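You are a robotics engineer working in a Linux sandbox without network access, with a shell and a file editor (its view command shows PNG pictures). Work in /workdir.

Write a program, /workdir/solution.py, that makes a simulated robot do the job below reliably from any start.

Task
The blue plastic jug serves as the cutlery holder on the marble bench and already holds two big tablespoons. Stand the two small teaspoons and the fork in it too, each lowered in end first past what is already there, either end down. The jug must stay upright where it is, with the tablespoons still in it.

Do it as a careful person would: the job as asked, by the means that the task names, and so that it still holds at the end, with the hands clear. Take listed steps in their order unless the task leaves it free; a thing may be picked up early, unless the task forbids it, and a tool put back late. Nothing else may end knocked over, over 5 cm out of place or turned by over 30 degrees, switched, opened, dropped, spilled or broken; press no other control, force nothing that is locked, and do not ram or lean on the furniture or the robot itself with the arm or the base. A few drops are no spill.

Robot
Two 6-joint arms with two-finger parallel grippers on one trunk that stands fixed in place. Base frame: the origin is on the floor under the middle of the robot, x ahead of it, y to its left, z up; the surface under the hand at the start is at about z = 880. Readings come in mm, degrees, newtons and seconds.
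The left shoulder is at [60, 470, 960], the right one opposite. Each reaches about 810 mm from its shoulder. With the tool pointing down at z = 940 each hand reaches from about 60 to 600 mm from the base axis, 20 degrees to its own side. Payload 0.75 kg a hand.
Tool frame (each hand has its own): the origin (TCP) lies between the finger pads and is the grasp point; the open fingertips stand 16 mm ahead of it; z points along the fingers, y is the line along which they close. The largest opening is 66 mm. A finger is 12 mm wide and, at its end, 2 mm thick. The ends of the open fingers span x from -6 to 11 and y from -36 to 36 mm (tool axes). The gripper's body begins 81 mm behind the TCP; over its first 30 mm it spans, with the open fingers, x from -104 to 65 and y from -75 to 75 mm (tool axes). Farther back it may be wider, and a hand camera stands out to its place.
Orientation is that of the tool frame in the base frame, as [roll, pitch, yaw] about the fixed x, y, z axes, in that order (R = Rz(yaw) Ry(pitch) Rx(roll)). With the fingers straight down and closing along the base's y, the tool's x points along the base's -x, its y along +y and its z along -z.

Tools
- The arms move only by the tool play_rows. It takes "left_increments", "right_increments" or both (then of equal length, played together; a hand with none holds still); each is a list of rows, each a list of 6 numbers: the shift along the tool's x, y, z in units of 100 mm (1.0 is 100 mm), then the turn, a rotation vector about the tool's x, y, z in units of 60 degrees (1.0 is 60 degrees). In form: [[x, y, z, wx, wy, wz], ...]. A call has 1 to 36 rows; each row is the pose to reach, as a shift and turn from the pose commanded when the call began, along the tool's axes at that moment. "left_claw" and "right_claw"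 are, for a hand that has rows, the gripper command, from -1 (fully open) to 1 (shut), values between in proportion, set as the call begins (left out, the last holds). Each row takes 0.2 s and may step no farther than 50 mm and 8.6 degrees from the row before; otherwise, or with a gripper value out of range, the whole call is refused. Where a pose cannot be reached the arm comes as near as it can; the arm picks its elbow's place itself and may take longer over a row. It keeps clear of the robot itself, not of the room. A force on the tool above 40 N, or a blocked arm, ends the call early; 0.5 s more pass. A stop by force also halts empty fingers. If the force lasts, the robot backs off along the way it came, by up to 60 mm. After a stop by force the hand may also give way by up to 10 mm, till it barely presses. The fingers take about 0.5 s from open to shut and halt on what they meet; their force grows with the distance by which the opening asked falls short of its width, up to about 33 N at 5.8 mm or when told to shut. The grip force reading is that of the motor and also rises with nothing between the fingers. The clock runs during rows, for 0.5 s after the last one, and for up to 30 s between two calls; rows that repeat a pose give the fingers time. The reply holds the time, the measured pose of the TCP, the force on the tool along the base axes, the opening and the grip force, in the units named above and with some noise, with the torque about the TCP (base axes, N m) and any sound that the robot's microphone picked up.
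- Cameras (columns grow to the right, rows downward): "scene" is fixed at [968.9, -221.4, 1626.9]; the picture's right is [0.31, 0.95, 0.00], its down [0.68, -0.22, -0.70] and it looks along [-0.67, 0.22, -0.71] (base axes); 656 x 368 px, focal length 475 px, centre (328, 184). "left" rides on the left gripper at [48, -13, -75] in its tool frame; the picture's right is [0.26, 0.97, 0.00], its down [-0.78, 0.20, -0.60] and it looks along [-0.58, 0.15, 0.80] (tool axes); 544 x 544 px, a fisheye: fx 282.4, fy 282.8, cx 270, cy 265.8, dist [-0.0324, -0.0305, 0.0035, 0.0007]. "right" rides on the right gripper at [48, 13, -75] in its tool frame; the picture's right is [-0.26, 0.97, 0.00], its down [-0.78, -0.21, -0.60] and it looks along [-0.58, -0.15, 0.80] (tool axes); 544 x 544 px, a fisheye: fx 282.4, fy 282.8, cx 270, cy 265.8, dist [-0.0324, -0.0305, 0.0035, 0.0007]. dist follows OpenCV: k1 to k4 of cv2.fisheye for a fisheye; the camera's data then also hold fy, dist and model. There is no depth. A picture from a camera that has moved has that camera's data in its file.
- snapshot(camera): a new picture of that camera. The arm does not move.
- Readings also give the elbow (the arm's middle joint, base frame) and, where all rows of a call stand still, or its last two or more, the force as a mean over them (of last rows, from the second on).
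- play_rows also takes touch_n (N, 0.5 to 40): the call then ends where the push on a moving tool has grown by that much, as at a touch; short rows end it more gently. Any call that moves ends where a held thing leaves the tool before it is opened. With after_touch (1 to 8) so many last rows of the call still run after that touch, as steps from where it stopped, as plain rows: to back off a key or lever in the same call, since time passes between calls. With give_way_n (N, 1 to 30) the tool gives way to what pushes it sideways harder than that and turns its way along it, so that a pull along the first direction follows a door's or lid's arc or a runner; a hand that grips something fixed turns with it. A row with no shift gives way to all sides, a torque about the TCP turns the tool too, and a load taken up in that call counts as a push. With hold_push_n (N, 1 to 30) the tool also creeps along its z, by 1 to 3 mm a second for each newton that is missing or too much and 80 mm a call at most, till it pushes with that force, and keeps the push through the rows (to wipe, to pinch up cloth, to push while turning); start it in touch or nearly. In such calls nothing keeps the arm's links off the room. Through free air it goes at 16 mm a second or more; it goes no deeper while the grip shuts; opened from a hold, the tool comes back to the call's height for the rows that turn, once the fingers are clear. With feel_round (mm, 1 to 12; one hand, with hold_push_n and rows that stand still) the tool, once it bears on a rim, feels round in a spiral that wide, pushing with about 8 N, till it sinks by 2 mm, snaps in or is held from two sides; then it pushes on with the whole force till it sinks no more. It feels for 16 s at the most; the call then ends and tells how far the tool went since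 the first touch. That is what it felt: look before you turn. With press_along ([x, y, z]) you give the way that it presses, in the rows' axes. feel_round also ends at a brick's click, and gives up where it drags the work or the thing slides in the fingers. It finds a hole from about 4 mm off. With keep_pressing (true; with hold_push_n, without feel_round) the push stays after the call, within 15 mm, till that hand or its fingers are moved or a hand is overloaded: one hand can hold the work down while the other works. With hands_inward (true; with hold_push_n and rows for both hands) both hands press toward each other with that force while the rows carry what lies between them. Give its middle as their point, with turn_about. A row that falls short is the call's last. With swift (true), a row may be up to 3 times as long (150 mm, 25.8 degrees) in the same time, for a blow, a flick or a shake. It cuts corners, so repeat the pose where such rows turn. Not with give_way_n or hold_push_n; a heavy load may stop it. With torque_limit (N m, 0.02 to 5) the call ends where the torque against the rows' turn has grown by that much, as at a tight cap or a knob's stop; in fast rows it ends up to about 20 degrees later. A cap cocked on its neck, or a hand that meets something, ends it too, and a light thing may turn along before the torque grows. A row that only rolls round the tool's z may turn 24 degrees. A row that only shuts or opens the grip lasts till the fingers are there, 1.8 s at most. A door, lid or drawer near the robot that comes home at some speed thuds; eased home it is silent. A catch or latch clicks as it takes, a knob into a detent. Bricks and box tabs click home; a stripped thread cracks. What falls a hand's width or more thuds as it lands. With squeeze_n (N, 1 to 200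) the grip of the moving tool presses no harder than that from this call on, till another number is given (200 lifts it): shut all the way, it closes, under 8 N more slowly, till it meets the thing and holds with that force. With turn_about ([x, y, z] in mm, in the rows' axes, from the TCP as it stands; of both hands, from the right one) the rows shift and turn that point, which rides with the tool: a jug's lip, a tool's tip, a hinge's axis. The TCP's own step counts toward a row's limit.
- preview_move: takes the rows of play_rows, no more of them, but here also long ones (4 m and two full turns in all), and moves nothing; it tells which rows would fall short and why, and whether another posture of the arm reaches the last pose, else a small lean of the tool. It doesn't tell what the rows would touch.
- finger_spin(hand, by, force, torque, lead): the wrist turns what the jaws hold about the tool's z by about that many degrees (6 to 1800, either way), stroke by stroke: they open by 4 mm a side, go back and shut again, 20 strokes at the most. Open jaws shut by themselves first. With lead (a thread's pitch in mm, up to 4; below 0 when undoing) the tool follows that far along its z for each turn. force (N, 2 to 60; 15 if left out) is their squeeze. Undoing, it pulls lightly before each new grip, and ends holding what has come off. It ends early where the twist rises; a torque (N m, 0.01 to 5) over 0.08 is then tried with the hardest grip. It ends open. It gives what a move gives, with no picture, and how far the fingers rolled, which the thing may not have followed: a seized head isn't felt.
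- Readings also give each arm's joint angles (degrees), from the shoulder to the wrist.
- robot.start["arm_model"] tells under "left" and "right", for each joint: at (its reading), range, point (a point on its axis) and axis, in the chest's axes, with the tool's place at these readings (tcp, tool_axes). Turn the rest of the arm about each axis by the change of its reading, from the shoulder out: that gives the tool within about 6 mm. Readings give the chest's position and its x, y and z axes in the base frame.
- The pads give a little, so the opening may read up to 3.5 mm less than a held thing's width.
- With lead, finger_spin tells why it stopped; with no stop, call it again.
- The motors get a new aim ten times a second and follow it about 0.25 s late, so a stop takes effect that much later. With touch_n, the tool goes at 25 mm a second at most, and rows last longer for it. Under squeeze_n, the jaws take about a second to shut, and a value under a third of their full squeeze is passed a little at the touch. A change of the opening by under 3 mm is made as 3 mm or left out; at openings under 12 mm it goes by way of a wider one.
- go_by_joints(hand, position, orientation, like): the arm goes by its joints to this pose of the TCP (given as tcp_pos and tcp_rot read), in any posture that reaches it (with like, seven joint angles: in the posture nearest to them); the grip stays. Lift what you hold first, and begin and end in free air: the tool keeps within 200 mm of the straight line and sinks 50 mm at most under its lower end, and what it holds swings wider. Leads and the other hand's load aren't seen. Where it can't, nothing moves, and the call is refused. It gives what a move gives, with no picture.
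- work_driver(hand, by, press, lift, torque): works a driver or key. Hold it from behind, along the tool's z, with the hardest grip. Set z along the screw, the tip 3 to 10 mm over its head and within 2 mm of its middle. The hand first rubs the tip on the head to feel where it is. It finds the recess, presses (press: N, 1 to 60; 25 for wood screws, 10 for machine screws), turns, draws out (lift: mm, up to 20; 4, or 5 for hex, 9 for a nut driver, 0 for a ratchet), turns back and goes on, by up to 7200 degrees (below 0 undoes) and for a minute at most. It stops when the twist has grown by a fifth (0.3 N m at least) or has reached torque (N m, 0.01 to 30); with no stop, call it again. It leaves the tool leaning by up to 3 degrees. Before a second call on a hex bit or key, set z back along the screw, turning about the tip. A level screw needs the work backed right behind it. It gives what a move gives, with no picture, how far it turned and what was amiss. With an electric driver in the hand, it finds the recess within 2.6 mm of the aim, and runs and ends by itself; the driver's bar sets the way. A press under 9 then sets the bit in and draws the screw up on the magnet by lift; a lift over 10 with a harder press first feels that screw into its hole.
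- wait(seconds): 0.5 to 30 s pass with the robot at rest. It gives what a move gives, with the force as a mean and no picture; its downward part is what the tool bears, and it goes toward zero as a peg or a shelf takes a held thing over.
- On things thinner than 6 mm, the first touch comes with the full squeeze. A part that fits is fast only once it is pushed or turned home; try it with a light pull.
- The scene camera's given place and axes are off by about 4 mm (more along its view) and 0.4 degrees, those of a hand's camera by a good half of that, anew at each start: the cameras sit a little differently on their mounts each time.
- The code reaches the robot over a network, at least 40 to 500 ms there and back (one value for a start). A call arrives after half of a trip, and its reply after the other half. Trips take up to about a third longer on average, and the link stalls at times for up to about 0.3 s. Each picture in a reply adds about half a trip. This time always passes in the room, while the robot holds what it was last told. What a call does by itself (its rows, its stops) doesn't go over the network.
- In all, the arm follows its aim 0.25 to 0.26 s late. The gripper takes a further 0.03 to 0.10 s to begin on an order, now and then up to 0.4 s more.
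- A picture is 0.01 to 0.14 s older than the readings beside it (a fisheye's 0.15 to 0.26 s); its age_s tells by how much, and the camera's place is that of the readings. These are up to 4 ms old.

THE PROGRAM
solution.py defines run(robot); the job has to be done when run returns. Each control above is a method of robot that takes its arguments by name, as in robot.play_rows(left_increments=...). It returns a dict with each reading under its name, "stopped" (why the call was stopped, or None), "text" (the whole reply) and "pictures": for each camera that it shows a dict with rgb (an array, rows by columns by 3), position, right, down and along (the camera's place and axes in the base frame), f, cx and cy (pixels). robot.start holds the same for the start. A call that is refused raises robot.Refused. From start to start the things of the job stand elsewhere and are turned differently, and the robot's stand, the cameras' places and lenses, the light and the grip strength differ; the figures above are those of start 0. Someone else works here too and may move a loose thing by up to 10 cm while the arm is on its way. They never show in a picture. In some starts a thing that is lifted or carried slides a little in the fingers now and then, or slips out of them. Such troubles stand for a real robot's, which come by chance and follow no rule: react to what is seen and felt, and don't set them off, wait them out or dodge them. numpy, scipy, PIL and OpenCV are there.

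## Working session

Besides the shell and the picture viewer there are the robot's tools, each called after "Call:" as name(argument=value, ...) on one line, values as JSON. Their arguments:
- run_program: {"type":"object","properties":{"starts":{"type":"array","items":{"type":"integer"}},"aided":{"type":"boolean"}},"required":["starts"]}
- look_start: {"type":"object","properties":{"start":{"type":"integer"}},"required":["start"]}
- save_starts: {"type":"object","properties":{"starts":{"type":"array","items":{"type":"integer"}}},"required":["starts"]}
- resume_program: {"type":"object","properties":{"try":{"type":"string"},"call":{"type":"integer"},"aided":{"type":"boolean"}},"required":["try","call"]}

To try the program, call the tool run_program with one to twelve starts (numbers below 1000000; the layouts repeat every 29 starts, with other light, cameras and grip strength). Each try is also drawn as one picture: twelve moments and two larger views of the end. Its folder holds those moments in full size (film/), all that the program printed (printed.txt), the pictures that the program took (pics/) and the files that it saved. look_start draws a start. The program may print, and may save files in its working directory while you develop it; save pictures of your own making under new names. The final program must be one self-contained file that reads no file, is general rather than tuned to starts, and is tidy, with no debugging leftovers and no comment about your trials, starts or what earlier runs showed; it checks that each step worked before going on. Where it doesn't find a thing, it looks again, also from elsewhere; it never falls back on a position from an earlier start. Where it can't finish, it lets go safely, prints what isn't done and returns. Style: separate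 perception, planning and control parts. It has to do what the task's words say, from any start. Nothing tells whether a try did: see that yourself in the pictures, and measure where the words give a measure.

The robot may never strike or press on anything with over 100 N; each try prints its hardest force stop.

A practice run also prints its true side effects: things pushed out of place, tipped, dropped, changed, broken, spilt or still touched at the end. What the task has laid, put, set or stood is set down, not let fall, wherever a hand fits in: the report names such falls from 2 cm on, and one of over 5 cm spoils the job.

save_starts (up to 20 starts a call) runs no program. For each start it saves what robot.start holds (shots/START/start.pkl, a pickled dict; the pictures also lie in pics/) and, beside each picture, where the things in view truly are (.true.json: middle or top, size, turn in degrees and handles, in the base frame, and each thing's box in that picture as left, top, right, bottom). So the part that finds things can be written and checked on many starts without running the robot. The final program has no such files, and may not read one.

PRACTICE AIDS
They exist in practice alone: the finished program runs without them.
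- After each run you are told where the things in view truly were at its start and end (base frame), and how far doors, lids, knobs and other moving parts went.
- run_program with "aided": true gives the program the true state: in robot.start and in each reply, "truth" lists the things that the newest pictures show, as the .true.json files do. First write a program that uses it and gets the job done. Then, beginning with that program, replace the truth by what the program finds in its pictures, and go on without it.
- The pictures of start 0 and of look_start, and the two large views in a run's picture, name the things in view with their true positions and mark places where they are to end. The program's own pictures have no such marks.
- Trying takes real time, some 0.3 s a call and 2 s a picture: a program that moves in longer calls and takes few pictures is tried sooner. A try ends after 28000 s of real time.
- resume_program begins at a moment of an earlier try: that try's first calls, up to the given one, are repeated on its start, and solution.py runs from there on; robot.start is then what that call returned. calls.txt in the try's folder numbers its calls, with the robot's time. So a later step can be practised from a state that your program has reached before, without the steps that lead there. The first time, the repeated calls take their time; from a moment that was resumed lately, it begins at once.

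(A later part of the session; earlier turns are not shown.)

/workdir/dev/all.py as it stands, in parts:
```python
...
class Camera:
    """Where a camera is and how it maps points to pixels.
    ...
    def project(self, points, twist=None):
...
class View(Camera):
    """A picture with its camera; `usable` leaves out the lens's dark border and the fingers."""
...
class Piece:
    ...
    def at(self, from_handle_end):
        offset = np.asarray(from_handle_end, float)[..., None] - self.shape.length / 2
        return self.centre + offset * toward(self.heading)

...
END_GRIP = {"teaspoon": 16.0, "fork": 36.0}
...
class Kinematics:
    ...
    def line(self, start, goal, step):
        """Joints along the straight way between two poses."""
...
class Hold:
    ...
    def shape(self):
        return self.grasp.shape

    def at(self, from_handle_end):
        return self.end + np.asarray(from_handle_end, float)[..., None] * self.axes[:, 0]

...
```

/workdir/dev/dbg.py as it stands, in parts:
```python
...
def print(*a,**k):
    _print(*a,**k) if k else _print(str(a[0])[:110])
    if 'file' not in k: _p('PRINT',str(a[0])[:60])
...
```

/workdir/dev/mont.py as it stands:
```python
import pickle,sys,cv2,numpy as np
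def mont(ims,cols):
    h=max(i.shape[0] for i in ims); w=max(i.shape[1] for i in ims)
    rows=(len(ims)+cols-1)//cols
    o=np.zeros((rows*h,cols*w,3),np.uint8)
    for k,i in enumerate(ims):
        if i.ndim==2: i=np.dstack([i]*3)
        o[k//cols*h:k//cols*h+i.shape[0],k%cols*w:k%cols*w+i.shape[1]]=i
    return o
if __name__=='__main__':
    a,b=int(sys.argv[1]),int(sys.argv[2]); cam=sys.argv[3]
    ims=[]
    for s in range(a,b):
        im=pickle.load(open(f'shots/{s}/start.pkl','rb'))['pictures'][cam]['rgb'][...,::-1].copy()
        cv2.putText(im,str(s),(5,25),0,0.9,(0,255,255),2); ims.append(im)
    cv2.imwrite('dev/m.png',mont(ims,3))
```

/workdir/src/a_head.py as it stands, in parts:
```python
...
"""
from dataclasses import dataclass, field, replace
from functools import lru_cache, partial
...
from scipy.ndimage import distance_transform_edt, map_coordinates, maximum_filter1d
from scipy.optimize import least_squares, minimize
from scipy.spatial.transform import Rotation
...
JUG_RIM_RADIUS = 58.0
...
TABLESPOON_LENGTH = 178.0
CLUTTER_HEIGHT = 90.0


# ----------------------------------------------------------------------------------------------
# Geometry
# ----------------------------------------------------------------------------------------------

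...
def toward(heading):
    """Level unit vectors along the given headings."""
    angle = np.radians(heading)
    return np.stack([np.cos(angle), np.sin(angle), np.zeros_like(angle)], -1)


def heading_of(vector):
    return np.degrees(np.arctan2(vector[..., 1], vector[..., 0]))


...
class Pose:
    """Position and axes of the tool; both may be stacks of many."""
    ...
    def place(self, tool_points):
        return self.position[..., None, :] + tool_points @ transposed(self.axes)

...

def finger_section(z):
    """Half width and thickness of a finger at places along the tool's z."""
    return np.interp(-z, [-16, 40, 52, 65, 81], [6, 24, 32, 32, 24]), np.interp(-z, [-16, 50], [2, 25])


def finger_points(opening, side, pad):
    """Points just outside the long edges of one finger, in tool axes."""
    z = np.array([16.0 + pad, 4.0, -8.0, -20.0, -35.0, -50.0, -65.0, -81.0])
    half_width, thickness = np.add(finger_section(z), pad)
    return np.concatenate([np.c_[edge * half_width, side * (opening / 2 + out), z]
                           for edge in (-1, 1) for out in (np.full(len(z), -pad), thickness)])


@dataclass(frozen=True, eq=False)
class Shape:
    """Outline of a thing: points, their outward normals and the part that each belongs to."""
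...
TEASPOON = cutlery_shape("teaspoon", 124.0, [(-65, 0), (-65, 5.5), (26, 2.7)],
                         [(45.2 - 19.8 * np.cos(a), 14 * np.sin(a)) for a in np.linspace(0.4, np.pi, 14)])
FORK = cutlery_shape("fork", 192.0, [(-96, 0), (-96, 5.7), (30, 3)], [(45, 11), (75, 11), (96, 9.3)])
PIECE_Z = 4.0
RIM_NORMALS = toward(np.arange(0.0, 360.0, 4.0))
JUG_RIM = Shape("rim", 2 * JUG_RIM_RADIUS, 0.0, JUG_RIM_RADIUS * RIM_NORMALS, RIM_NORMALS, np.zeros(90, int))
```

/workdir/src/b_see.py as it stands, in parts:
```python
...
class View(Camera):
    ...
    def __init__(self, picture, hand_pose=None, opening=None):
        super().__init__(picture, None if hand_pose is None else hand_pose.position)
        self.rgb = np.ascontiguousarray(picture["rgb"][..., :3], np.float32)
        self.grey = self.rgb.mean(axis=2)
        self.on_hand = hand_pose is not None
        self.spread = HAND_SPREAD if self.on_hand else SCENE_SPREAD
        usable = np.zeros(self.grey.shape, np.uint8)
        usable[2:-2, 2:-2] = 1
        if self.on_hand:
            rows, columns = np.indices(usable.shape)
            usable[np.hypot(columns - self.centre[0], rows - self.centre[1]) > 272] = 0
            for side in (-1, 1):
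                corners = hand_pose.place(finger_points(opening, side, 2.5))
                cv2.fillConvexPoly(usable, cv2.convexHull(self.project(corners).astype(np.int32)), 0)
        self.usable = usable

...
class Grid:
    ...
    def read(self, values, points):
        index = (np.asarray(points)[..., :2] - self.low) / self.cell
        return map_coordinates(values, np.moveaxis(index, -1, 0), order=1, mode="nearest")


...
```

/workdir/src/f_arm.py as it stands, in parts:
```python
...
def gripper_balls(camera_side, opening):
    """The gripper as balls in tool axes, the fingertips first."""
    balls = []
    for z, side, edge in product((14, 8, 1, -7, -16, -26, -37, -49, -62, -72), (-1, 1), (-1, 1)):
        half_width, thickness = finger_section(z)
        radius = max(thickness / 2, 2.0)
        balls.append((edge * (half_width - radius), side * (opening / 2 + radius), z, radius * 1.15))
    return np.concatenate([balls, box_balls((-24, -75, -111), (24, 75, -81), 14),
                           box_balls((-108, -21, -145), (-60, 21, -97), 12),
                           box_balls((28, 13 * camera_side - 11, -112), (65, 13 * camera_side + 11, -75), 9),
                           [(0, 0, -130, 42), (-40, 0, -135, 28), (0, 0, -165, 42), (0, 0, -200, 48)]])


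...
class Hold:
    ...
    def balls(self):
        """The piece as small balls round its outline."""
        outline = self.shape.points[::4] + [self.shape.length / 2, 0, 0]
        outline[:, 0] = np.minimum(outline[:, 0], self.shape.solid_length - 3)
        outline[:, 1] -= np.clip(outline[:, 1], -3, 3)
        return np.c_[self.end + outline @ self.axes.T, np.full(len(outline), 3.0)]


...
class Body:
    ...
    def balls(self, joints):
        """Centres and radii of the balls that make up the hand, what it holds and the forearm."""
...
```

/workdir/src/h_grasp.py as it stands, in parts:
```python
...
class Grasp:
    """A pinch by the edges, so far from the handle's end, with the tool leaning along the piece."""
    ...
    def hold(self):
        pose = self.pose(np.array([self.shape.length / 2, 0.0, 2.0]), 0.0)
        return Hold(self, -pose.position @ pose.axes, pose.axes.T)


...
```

View /workdir/dev/m.png

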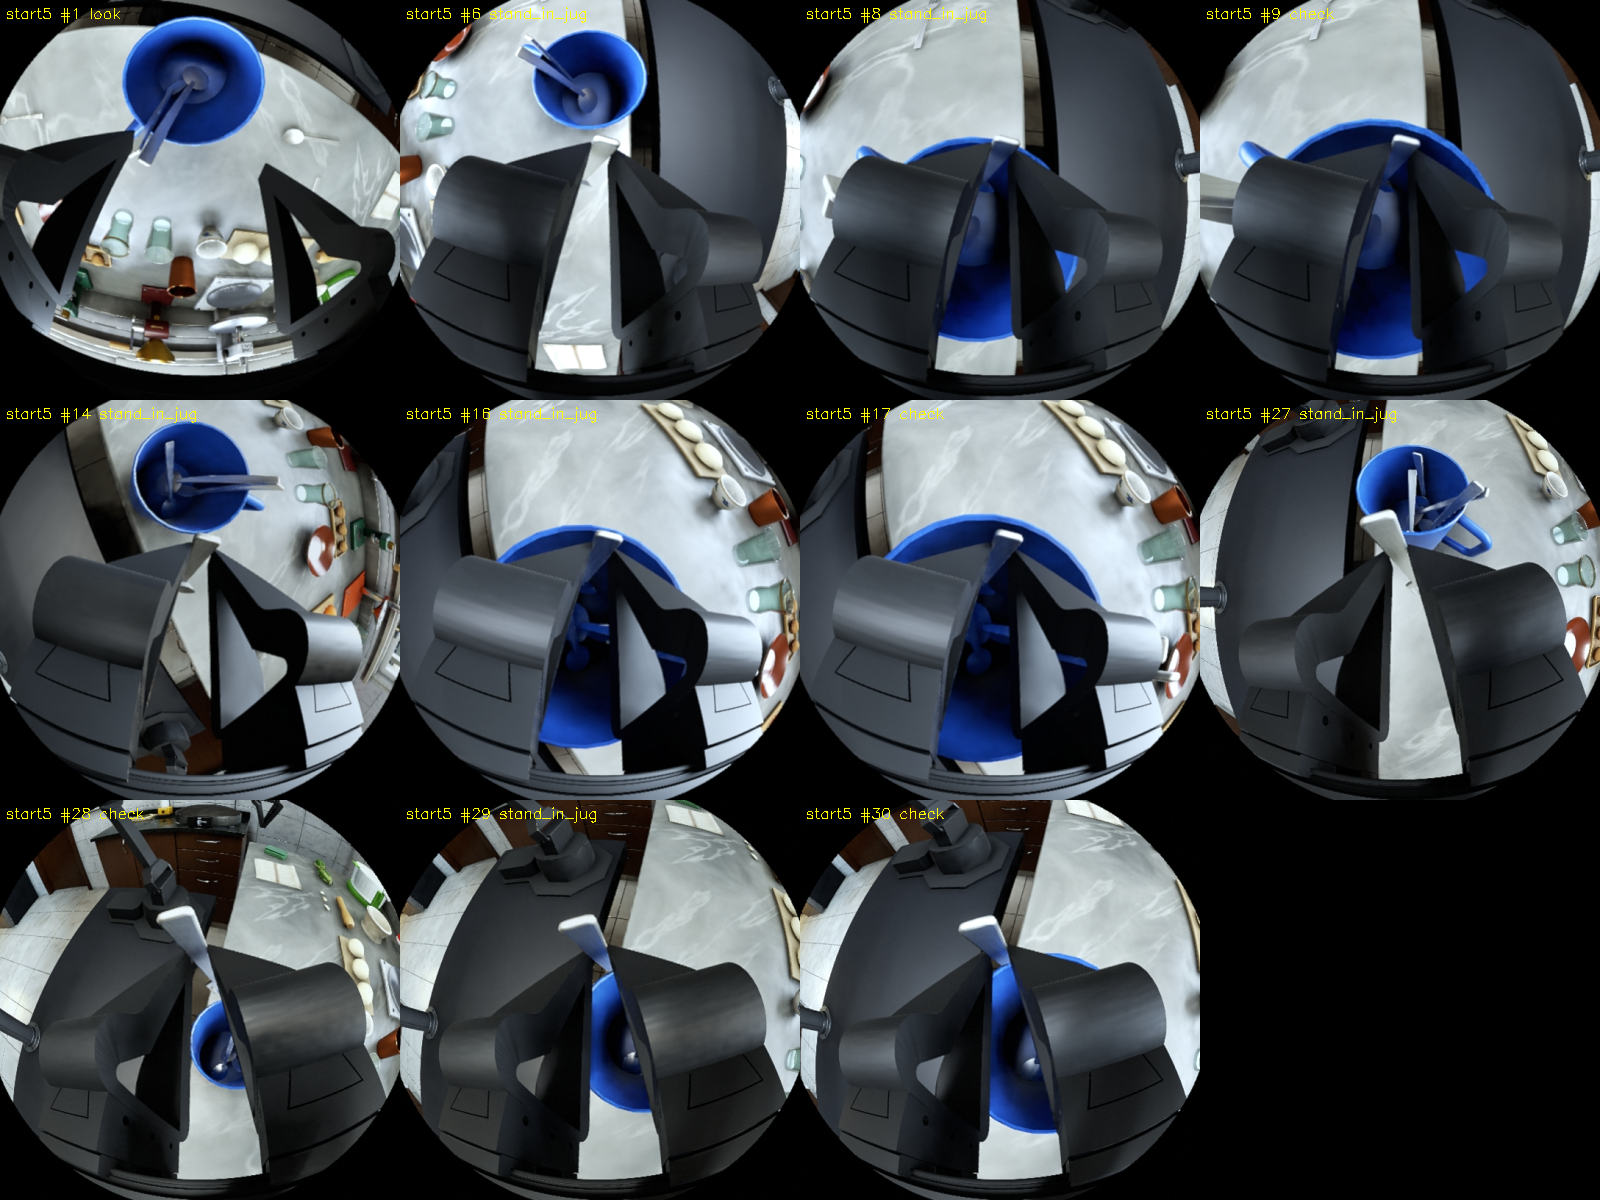

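```bash
cd /workdir; ls runs/012_start5/pics | tail -8; cat runs/012_start5/printed.txt | tail; python3 - <<'E'
import cv2,numpy as np
im=cv2.imread('runs/012_start5/film/11_223s.png'); print(im.shape)
h,w=im.shape[:2]
c=im[int(h*.28):int(h*.62),int(w*.44):int(w*.64)]
cv2.imwrite('dev/m.png',cv2.resize(c,None,fx=6,fy=6,interpolation=cv2.INTER_CUBIC))
import pickle
L=pickle.load(open('runs/012_start5/log.pkl','rb'))
for i in (1,9,17,27,28,30):
    print(i,[(t['name'],t.get('top'),t.get('centre')) for t in L[i]['truth'] if 'jug' in t['name']])
E
```

```text
135_right.json
135_right.png
137_right.json
137_right.png
142_right.json
142_right.png
146_right.json
146_right.png
A teaspoon stands in the jug.
A teaspoon stands in the jug.
A fork stands in the jug.
(400, 640, 3)
1 [('jug', [302.0, 122.0, 884.0], None), ('measuring jug', None, [322.0, 108.0, 945.0])]
9 [('jug', [300.0, 121.0, 884.0], None), ('measuring jug', None, [320.0, 107.0, 945.0])]
17 [('jug', [299.0, 120.0, 884.0], None), ('measuring jug', None, [319.0, 106.0, 945.0])]
27 [('jug', [299.0, 120.0, 884.0], None), ('measuring jug', None, [319.0, 107.0, 945.0])]
28 [('jug', [299.0, 120.0, 884.0], None), ('measuring jug', None, [319.0, 107.0, 945.0])]
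30 [('jug', [301.0, 117.0, 884.0], None), ('measuring jug', None, [322.0, 103.0, 945.0])]
```

View /workdir/dev/m.png

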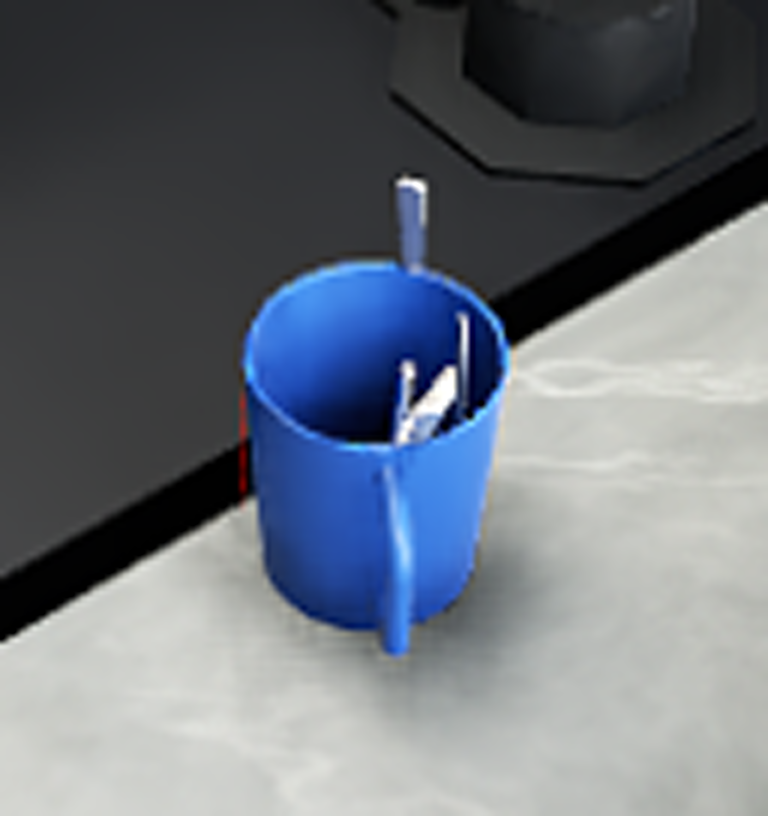

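```bash
cd /workdir/dev; cat lib.py; python3 - <<'E'
from lib import *
import pickle
np.set_printoptions(suppress=True,precision=1,linewidth=200)
L=pickle.load(open('../runs/012_start5/log.pkl','rb'))
for i,sh,lean in ((5,TEASPOON,43),(6,TEASPOON,43),(7,TEASPOON,43),(9,TEASPOON,43),(13,TEASPOON,43),(14,TEASPOON,43),(15,TEASPOON,43),(17,TEASPOON,43),(26,FORK,37),(27,FORK,37),(28,FORK,37),(29,FORK,37),(30,FORK,37)):
    l=L[i]; P=Pose(*l['pose']); h=Grasp(sh,END_GRIP[sh.name],lean).hold()
    A=P.axes@h.axes
    c=P.place(h.at([sh.solid_length/2]))[0]
    t=min([t for t in l['truth'] if t['name']==sh.name],key=lambda t:np.linalg.norm(t['centre']-c))
    print(i,l['tag'],'model yaw',round(float(heading_of(-A[:,1]))),'tilt',round(np.degrees(np.arccos(A[2,2]))),'sideways',round(np.degrees(np.arcsin(A[2,1]))),'long',A[:,0].round(2).tolist(),'| true',t['yaw'],t['tilt'],t['foot_top_z'],t['centre']-c,'q',l['q'].round())
E
```

```text
import glob,pickle,json,sys,time,os
os.environ['OMP_NUM_THREADS']='1'
src=''.join(open(f).read() for f in sorted(glob.glob('/workdir/src/[a-y]_*.py')))
import types
S=types.ModuleType('S'); sys.modules['S']=S
exec(compile(src,'/workdir/dev/all.py','exec'),S.__dict__); open('/workdir/dev/all.py','w').write(src)
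from S import *
from mont import mont
np.set_printoptions(suppress=True,precision=1,linewidth=220)
cv2.setNumThreads(1)
def start(s):
    st=pickle.load(open(f'/workdir/shots/{s}/start.pkl','rb')); T={}
    for c in('scene','left','right'):
        for x in json.load(open(f'/workdir/shots/{s}/pics/000_{c}.true.json'))['things']: T[x['name']+str(x.get('centre'))]=x
    return st,list(T.values())
def pose_of(r,h): return Pose(np.array(r[h+'_tcp_pos'],float),Rotation.from_euler('xyz',r[h+'_tcp_rot'],degrees=True).as_matrix())
def start_view(st,c): return View(st['pictures'][c]) if c=='scene' else View(st['pictures'][c],pose_of(st,c),66)
5 check model yaw -166 tilt 3 sideways 0 long [0.23, -0.97, 0.06] | true -169.0 1 [917.0, 927.0] [-5.9 -5.2 -6.7] q [ -18.   -9.  137.   51.   67. -122.]
6 stand_in_jug model yaw -14 tilt 67 sideways -4 long [0.17, 0.37, -0.91] | true -15.0 68 [1008.0, 1128.0] [ 2.1 -2.  -7.1] q [ 37. -10.  92.  20.  86. 112.]
7 check model yaw -10 tilt 84 sideways 1 long [0.01, 0.11, -0.99] | true -11.0 85 [1028.0, 1153.0] [  1.5  -3.8 -10. ] q [ 45.   1.  80.  34.  76. 123.]
9 check model yaw -10 tilt 84 sideways 0 long [0.02, 0.1, -0.99] | true -12.0 85 [886.0, 1010.0] [-0.3 -1.8 -9.4] q [ 45.   3. 105.  42.  54. 104.]
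13 check model yaw -74 tilt 2 sideways -2 long [0.96, 0.28, 0.01] | true -75.0 1 [921.0, 929.0] [ 7.4 -2.2  1.2] q [ 24. -12. 139. -60.  29.  89.]
14 stand_in_jug model yaw 147 tilt 62 sideways 18 long [-0.04, -0.57, -0.82] | true 147.0 66 [995.0, 1113.0] [ 4.  -0.8 -3.8] q [ 77.  14.  66. -25.  98. -47.]
15 check model yaw 151 tilt 77 sideways 15 long [0.1, -0.32, -0.94] | true 150.0 82 [1027.0, 1153.0] [ 3.6 -0.5 -0.2] q [ 69.   8.  72. -37. 110. -56.]
17 check model yaw 150 tilt 84 sideways 0 long [-0.05, -0.09, -0.99] | true 149.0 88 [890.0, 1015.0] [5.  1.  1.9] q [ 67.  24.  76. -33. 104. -54.]
26 check model yaw 178 tilt 3 sideways 0 long [-0.03, -1.0, 0.05] | true 176.0 2 [914.0, 922.0] [-9.5 -0.4 -8.3] q [ 43.  18.  99. -27.  93. 141.]
27 stand_in_jug model yaw -167 tilt 72 sideways 7 long [0.19, -0.27, -0.94] | true -167.0 85 [940.0, 1133.0] [-5.3 13.7  5. ] q [ 57.  16.  69.  22.  67. 128.]
28 check model yaw -157 tilt 95 sideways 13 long [0.17, 0.17, -0.97] | true -158.0 108 [1030.0, 1215.0] [-5.   8.6 15.7] q [ 59.  25.  53.  45.  62. 111.]
29 stand_in_jug model yaw -155 tilt 85 sideways 3 long [0.09, -0.06, -0.99] | true -155.0 103 [923.0, 1112.0] [-7.  15.  14.2] q [ 61.  42.  37.  38.  72. 122.]
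30 check model yaw -155 tilt 85 sideways 2 long [0.08, -0.07, -0.99] | true -155.0 103 [896.0, 1085.0] [-6.9 16.5 14.1] q [ 60.  42.  42.  39.  68. 119.]
```

```bash
cd /workdir/dev; python3 - <<'E'
from lib import *
L=pickle.load(open('../runs/012_start5/log.pkl','rb'))
ims=[]
for i,sh,lean in ((5,TEASPOON,43),(7,TEASPOON,43),(13,TEASPOON,43),(15,TEASPOON,43),(26,FORK,37),(27,FORK,37),(28,FORK,37),(30,FORK,37)):
    l=L[i]; P=Pose(*l['pose']); h=Grasp(sh,END_GRIP[sh.name],lean).hold()
    v=View(l['pic'],P,l['width'])
    im=l['pic']['rgb'][...,::-1].copy()
    k=2
    im=cv2.resize(im,None,fx=k,fy=k,interpolation=cv2.INTER_CUBIC)
    pts=h.end+(sh.points+[sh.length/2,0,0])@h.axes.T
    for p in v.project(P.place(pts)): cv2.circle(im,tuple(((p+.5)*k).astype(int)),1,(0,0,255),-1)
    cs,_=cv2.findContours(v.usable,cv2.RETR_LIST,cv2.CHAIN_APPROX_NONE)
    cv2.drawContours(im,[c*k for c in cs],-1,(0,255,0),1)
    ims.append(im[260:760,340:740])
cv2.imwrite('m.png',mont(ims,4))
E
```

```text
(no output)
```

View /workdir/dev/m.png

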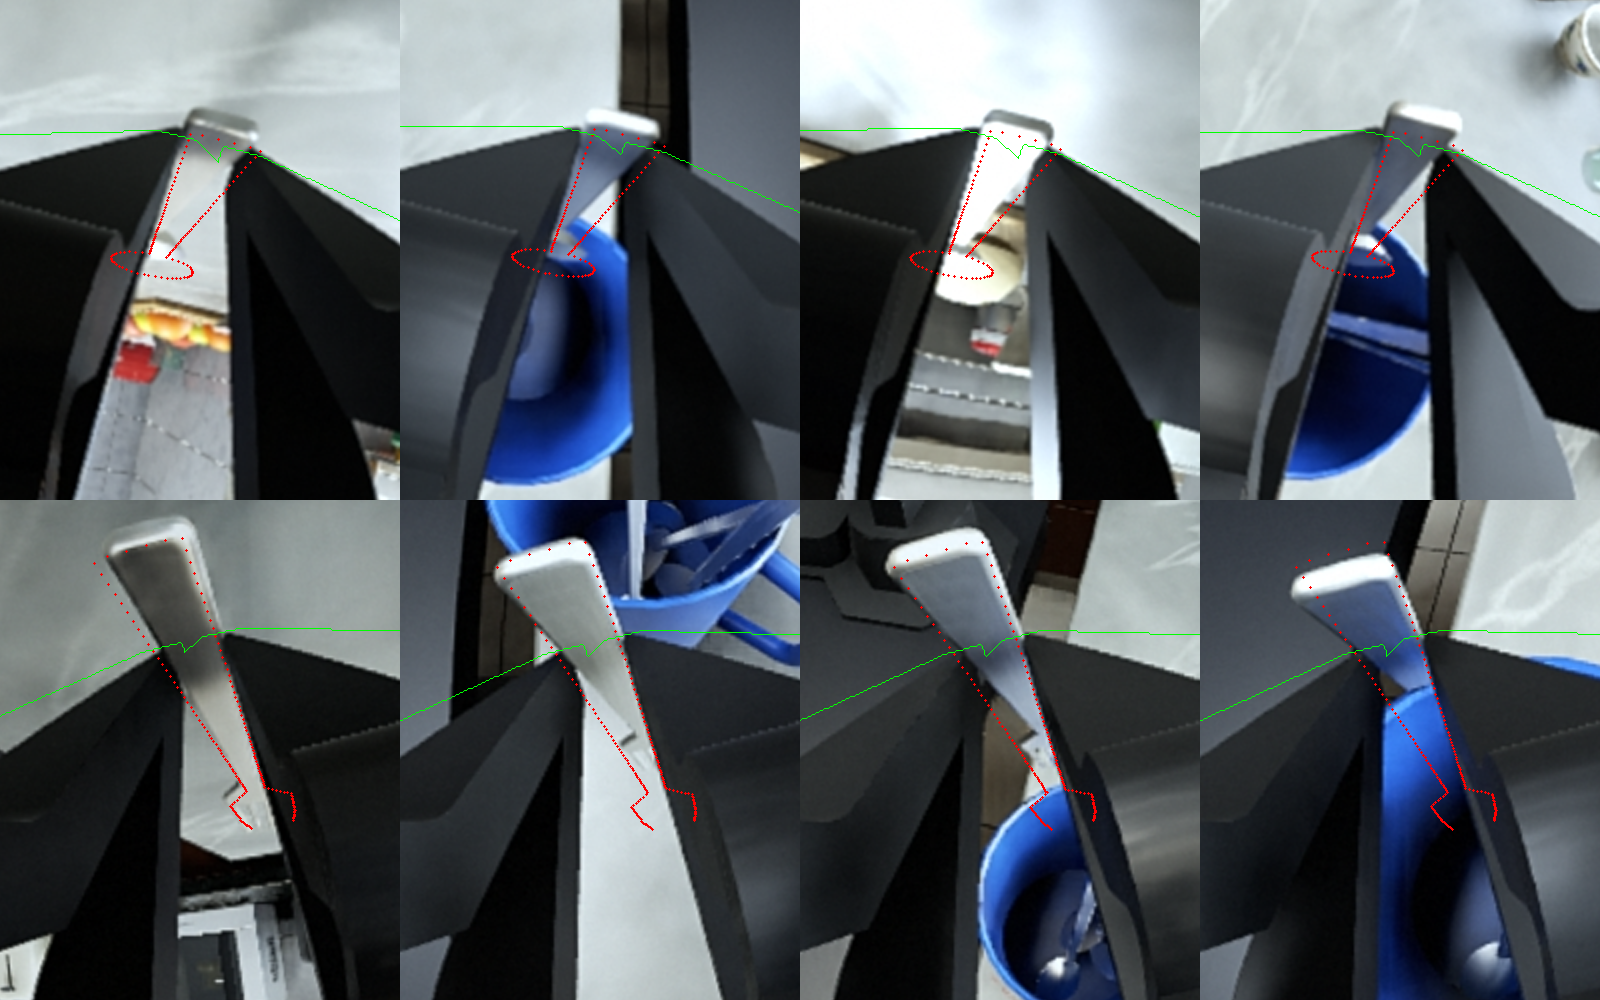

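```bash
cd /workdir/dev; cat > t_mask.py <<'E'
from lib import *
L=pickle.load(open('../runs/012_start5/log.pkl','rb'))
ims=[]
for i in (2,4,9,17,18,25):
    l=L[i]; P=Pose(*l['pose'])
    v=View(l['pic'],P,l['width'])
    im=(255*(l['pic']['rgb'][...,::-1]/255.)**0.6).astype(np.uint8).copy()
    cs,_=cv2.findContours(v.usable,cv2.RETR_LIST,cv2.CHAIN_APPROX_NONE)
    cv2.drawContours(im,cs,-1,(0,255,0),1)
    ims.append(im)
cv2.imwrite('m.png',mont(ims,3))
E
python3 t_mask.py
```

```text
(no output)
```

View /workdir/dev/m.png

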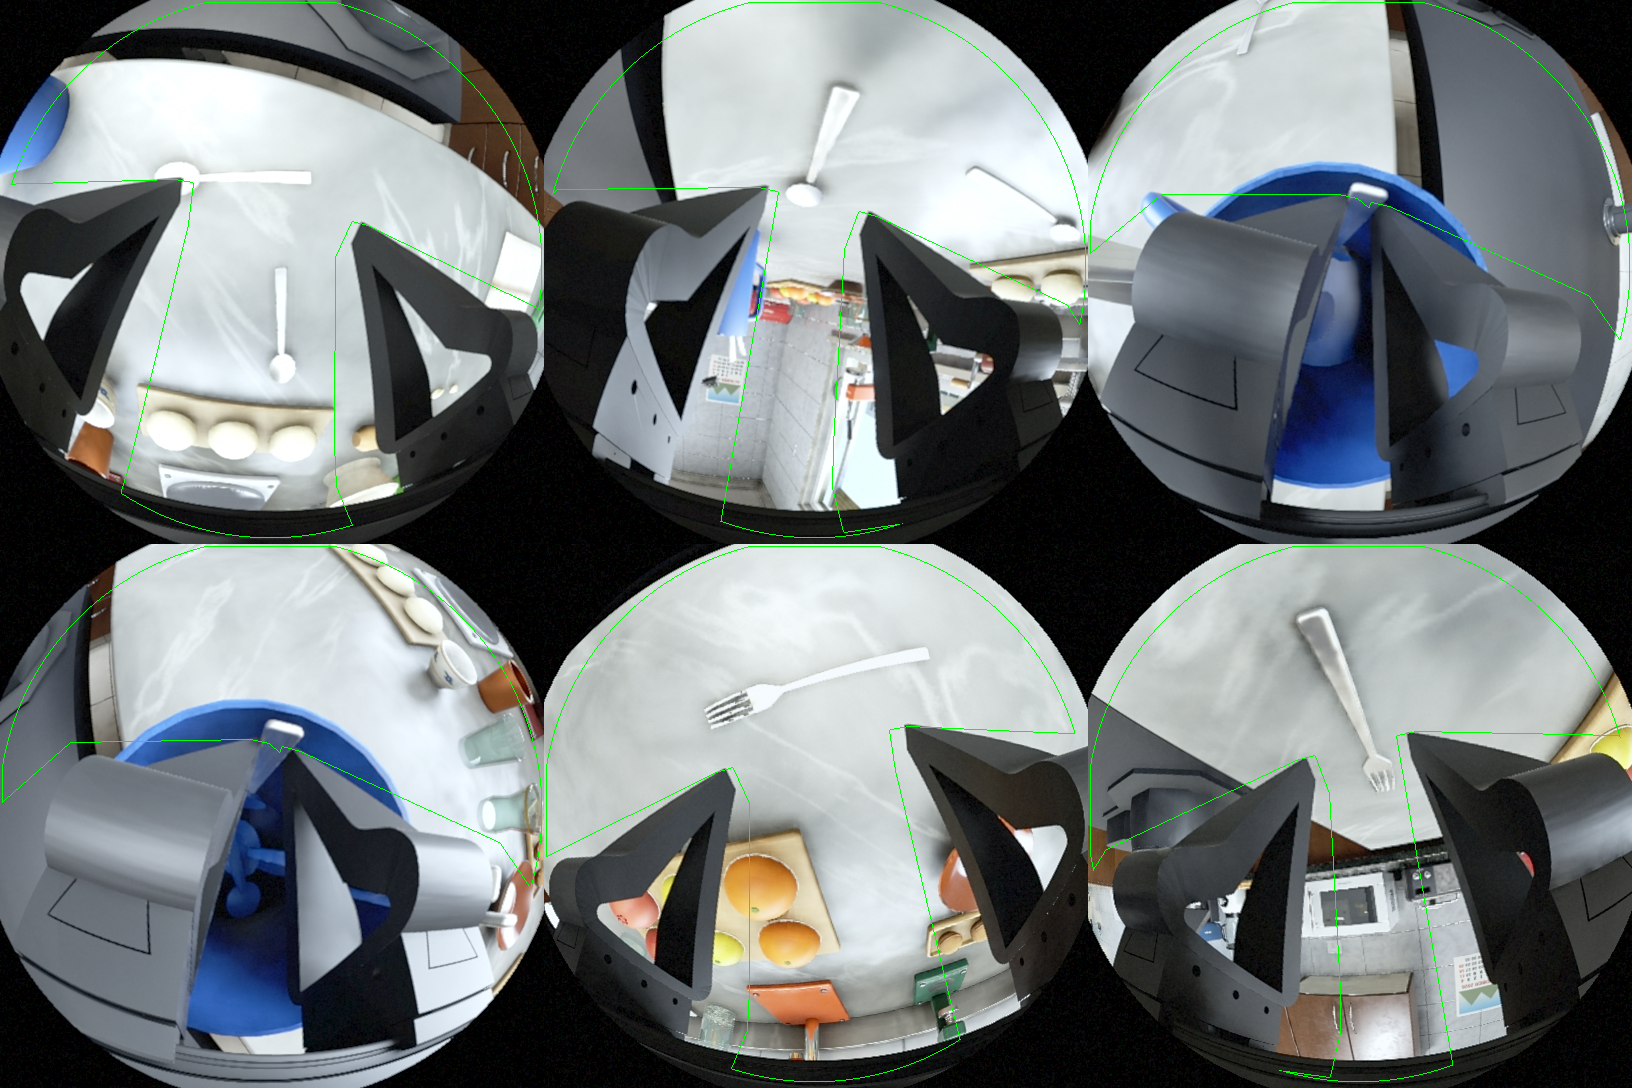

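```bash
cd /workdir/dev; cat > t_mask2.py <<'E'
from lib import *
L=pickle.load(open('../runs/012_start5/log.pkl','rb'))
ims=[]
for i in (2,4,6):
    l=L[i]
    im=(255*(l['pic']['rgb'][...,::-1]/255.)**0.5).astype(np.uint8).copy()
    im=cv2.resize(im,None,fx=3,fy=3,interpolation=cv2.INTER_CUBIC)
    for x in range(0,544,20):
        cv2.line(im,(x*3+1,0),(x*3+1,1632),(0,255,255) if x%100==0 else (0,160,160),1); cv2.line(im,(0,x*3+1),(1632,x*3+1),(0,255,255) if x%100==0 else (0,160,160),1)
    im=im[160*3:530*3]
    for x in range(0,544,100): cv2.putText(im,str(x),(x*3+3,14),0,.5,(0,0,255),1)
    for y in range(200,544,100): cv2.putText(im,str(y),(3,(y-160)*3),0,.5,(0,0,255),1)
    cv2.imwrite(f'm{i}.png',im); print(l['width'])
E
python3 t_mask2.py
```

```text
66.0
36.0
10.2
```

View /workdir/dev/m2.png

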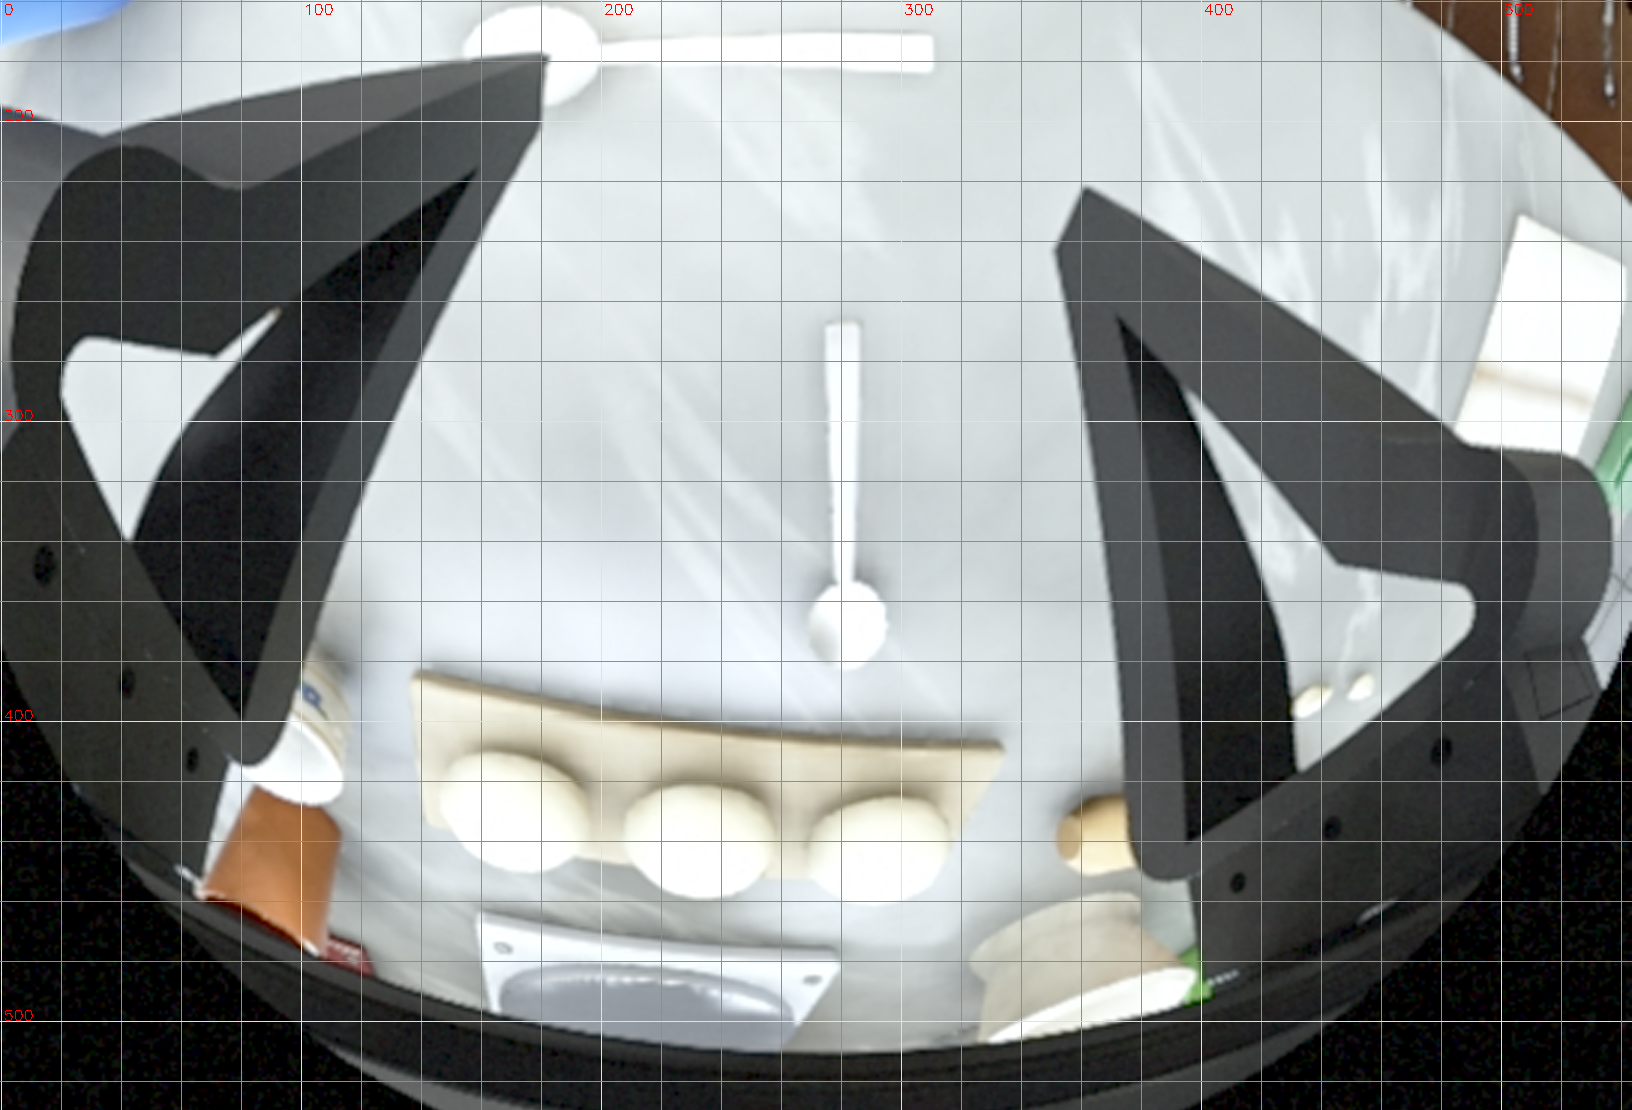

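View /workdir/dev/m4.png

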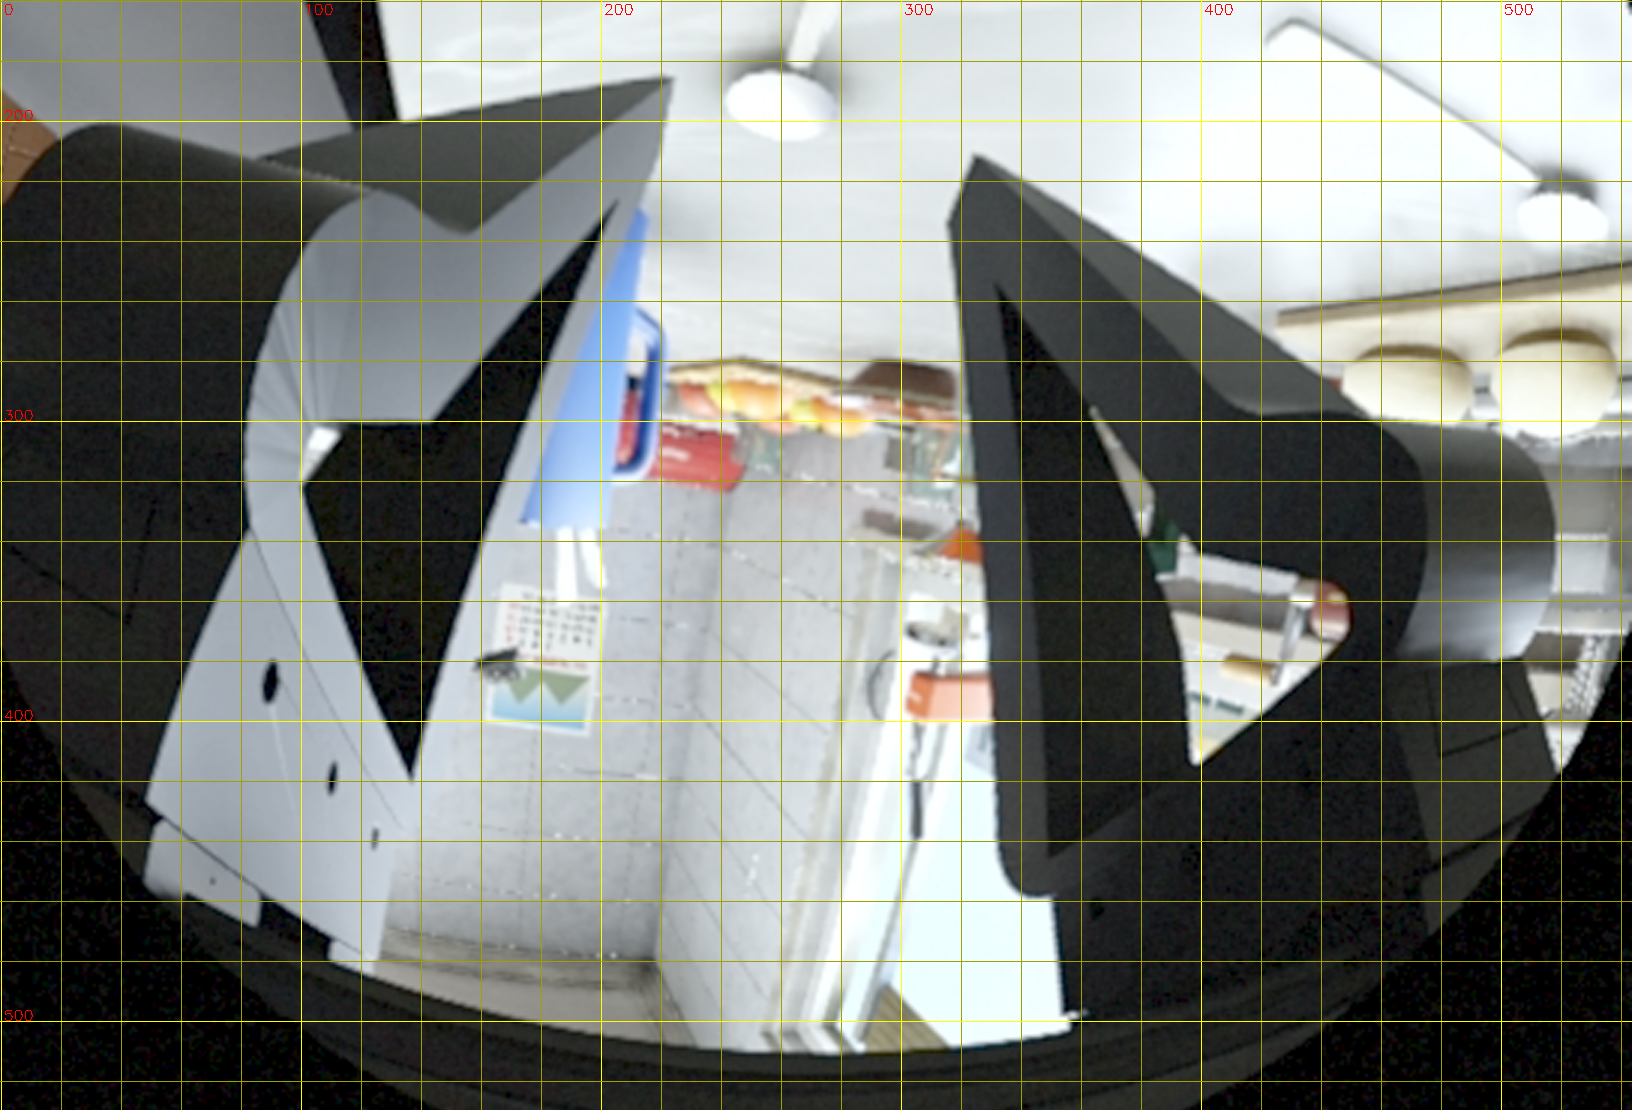

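```bash
cd /workdir/dev; cat > t_mask3.py <<'E'
from lib import *
L=pickle.load(open('../runs/012_start5/log.pkl','rb'))
V={66:L[2],36:L[4]}
P={'A':{(-1,66):(182,178),(1,66):(362,222),(-1,36):(224,185),(1,36):(325,211)},
'B':{(-1,66):(180,200),(1,66):(352,243),(-1,36):(220,207),(1,36):(316,234)},
'C':{(-1,66):(88,412),(1,66):(378,447),(1,36):(334,452)},
'D':{(-1,66):(67,452),(1,66):(399,478),(-1,36):(125,484),(1,36):(356,502)},
'E':{(-1,66):(35,205),(1,66):(488,307),(-1,36):(85,213),(1,36):(458,300)},
'F':{(-1,36):(35,201),(1,36):(500,304),(1,66):(522,311)},
'G':{(-1,66):(45,208),(-1,36):(125,224),(1,66):(495,309),(1,36):(452,298)},
'H':{(1,66):(537,345),(1,36):(518,335)},
'I':{(-1,66):(80,222),(-1,36):(157,237),(1,66):(460,306),(1,36):(415,297)}}
for k,obs in P.items():
    def f(p):
        return np.concatenate([Camera(V[o]['pic']).project(Pose(*V[o]['pose']).place(np.array([[p[0],s*(o/2+p[1]),p[2]]]))[0])-uv for (s,o),uv in obs.items()])
    r=least_squares(f,[0,0,-20]); print(k,r.x,np.abs(r.fun).max().round(1))
E
python3 t_mask3.py
```

```text
A [ 9.9  1.4 19.1] 1.4
B [ 0.4  1.2 19. ] 2.5
C [-30.1  11.1 -53.5] 2.2
D [-17.4   8.8 -71.5] 9.2
E [ 21.6  22.9 -35.4] 2.6
F [ 27.9  29.2 -43.4] 0.8
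G [ 27.9   8.9 -45.3] 1.7
H [ 26.4  32.5 -53. ] 5.0
I [ 21.9   6.4 -38.4] 2.1
```

```bash
cd /workdir; python3 - <<'E'
import re
def sub(path,old,new,count=1):
    s=open(path).read(); assert old in s,(path,old); open(path,'w').write(s.replace(old,new,count))
s=open('src/a_head.py').read()
a=s.index('def finger_section(z):'); b=s.index('@dataclass(frozen=True, eq=False)\nclass Shape')
s=s[:a]+'''def finger_corners(z, opening, side, pad=0.0):
    """The four corners of one finger's cross section, grown by pad, at places along the tool's z."""
    low, high, inner, outer = (np.interp(-z, -FINGER[:, 0], bound) for bound in FINGER[:, 1:].T)
    return np.stack([np.c_[x, side * (opening / 2 + out), z]
                     for x in (low - pad, high + pad) for out in (inner - pad, outer + pad)], 1)


'''+s[b:]
s=s.replace('''CLUTTER_HEIGHT = 90.0
''','''CLUTTER_HEIGHT = 90.0

# A finger's cross sections: z, its two ends along x, and its two faces, counted outward from the pad.
FINGER = np.array([(16, -3, 11, 0, 2.5), (-38, -24, 22, 7, 24), (-45, -27, 28, 9, 30), (-55, -31, 30, 9, 33),
                   (-81, -24, 24, 9, 33)], float)
''')
s=s.replace('from dataclasses import dataclass, field, replace','from dataclasses import dataclass, replace').replace('import least_squares, minimize','import least_squares')
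s=s.replace('''RIM_NORMALS = toward(np.arange(0.0, 360.0, 4.0))
JUG_RIM = Shape("rim", 2 * JUG_RIM_RADIUS, 0.0, JUG_RIM_RADIUS * RIM_NORMALS, RIM_NORMALS, np.zeros(90, int))''','''RIM_NORMALS = toward(np.arange(0.0, 360.0, 3.0))
JUG_RIM = Shape("rim", 2 * JUG_RIM_RADIUS, 0.0, JUG_RIM_RADIUS * RIM_NORMALS, RIM_NORMALS, np.zeros(120, int))''')
open('src/a_head.py','w').write(s)
sub('src/b_see.py','''            for side in (-1, 1):
                corners = hand_pose.place(finger_points(opening, side, 2.5))
                cv2.fillConvexPoly(usable, cv2.convexHull(self.project(corners).astype(np.int32)), 0)
''','''            z = np.array([20.0, 8, -5, -18, -28, -38, -45, -50, -55, -62, -70, -81])
            palm = np.stack([np.c_[np.full(11, -30.0), np.linspace(-75, 75, 11), np.full(11, height)]
                             for height in (-71.0, -90.0)], 1)
            for sections in (palm, *(finger_corners(z, opening, side, 1.2) for side in (-1, 1))):
                pixels = self.project(hand_pose.place(sections)).astype(np.int32)
                for pair in zip(pixels, pixels[1:]):
                    cv2.fillConvexPoly(usable, cv2.convexHull(np.concatenate(pair)), 0)
''')
sub('src/f_arm.py','''    balls = []
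    for z, side, edge in product((14, 8, 1, -7, -16, -26, -37, -49, -62, -72), (-1, 1), (-1, 1)):
        half_width, thickness = finger_section(z)
        radius = max(thickness / 2, 2.0)
        balls.append((edge * (half_width - radius), side * (opening / 2 + radius), z, radius * 1.15))
    return np.concatenate([balls, box_balls''','''    balls = []
    for z, side in product((14, 8, 1, -7, -16, -26, -37, -49, -62, -72), (-1, 1)):
        edges = finger_corners(np.array([z]), opening, side).reshape(2, 2, 3)
        radius = max(abs(edges[0, 1, 1] - edges[0, 0, 1]) / 2, 2.0)
        balls.extend(np.c_[edges.mean(axis=1) + [[radius, 0, 0], [-radius, 0, 0]], [1.15 * radius] * 2])
    return np.concatenate([balls, box_balls''')
E
cd dev; python3 t_mask.py
```

```text
(no output)
```

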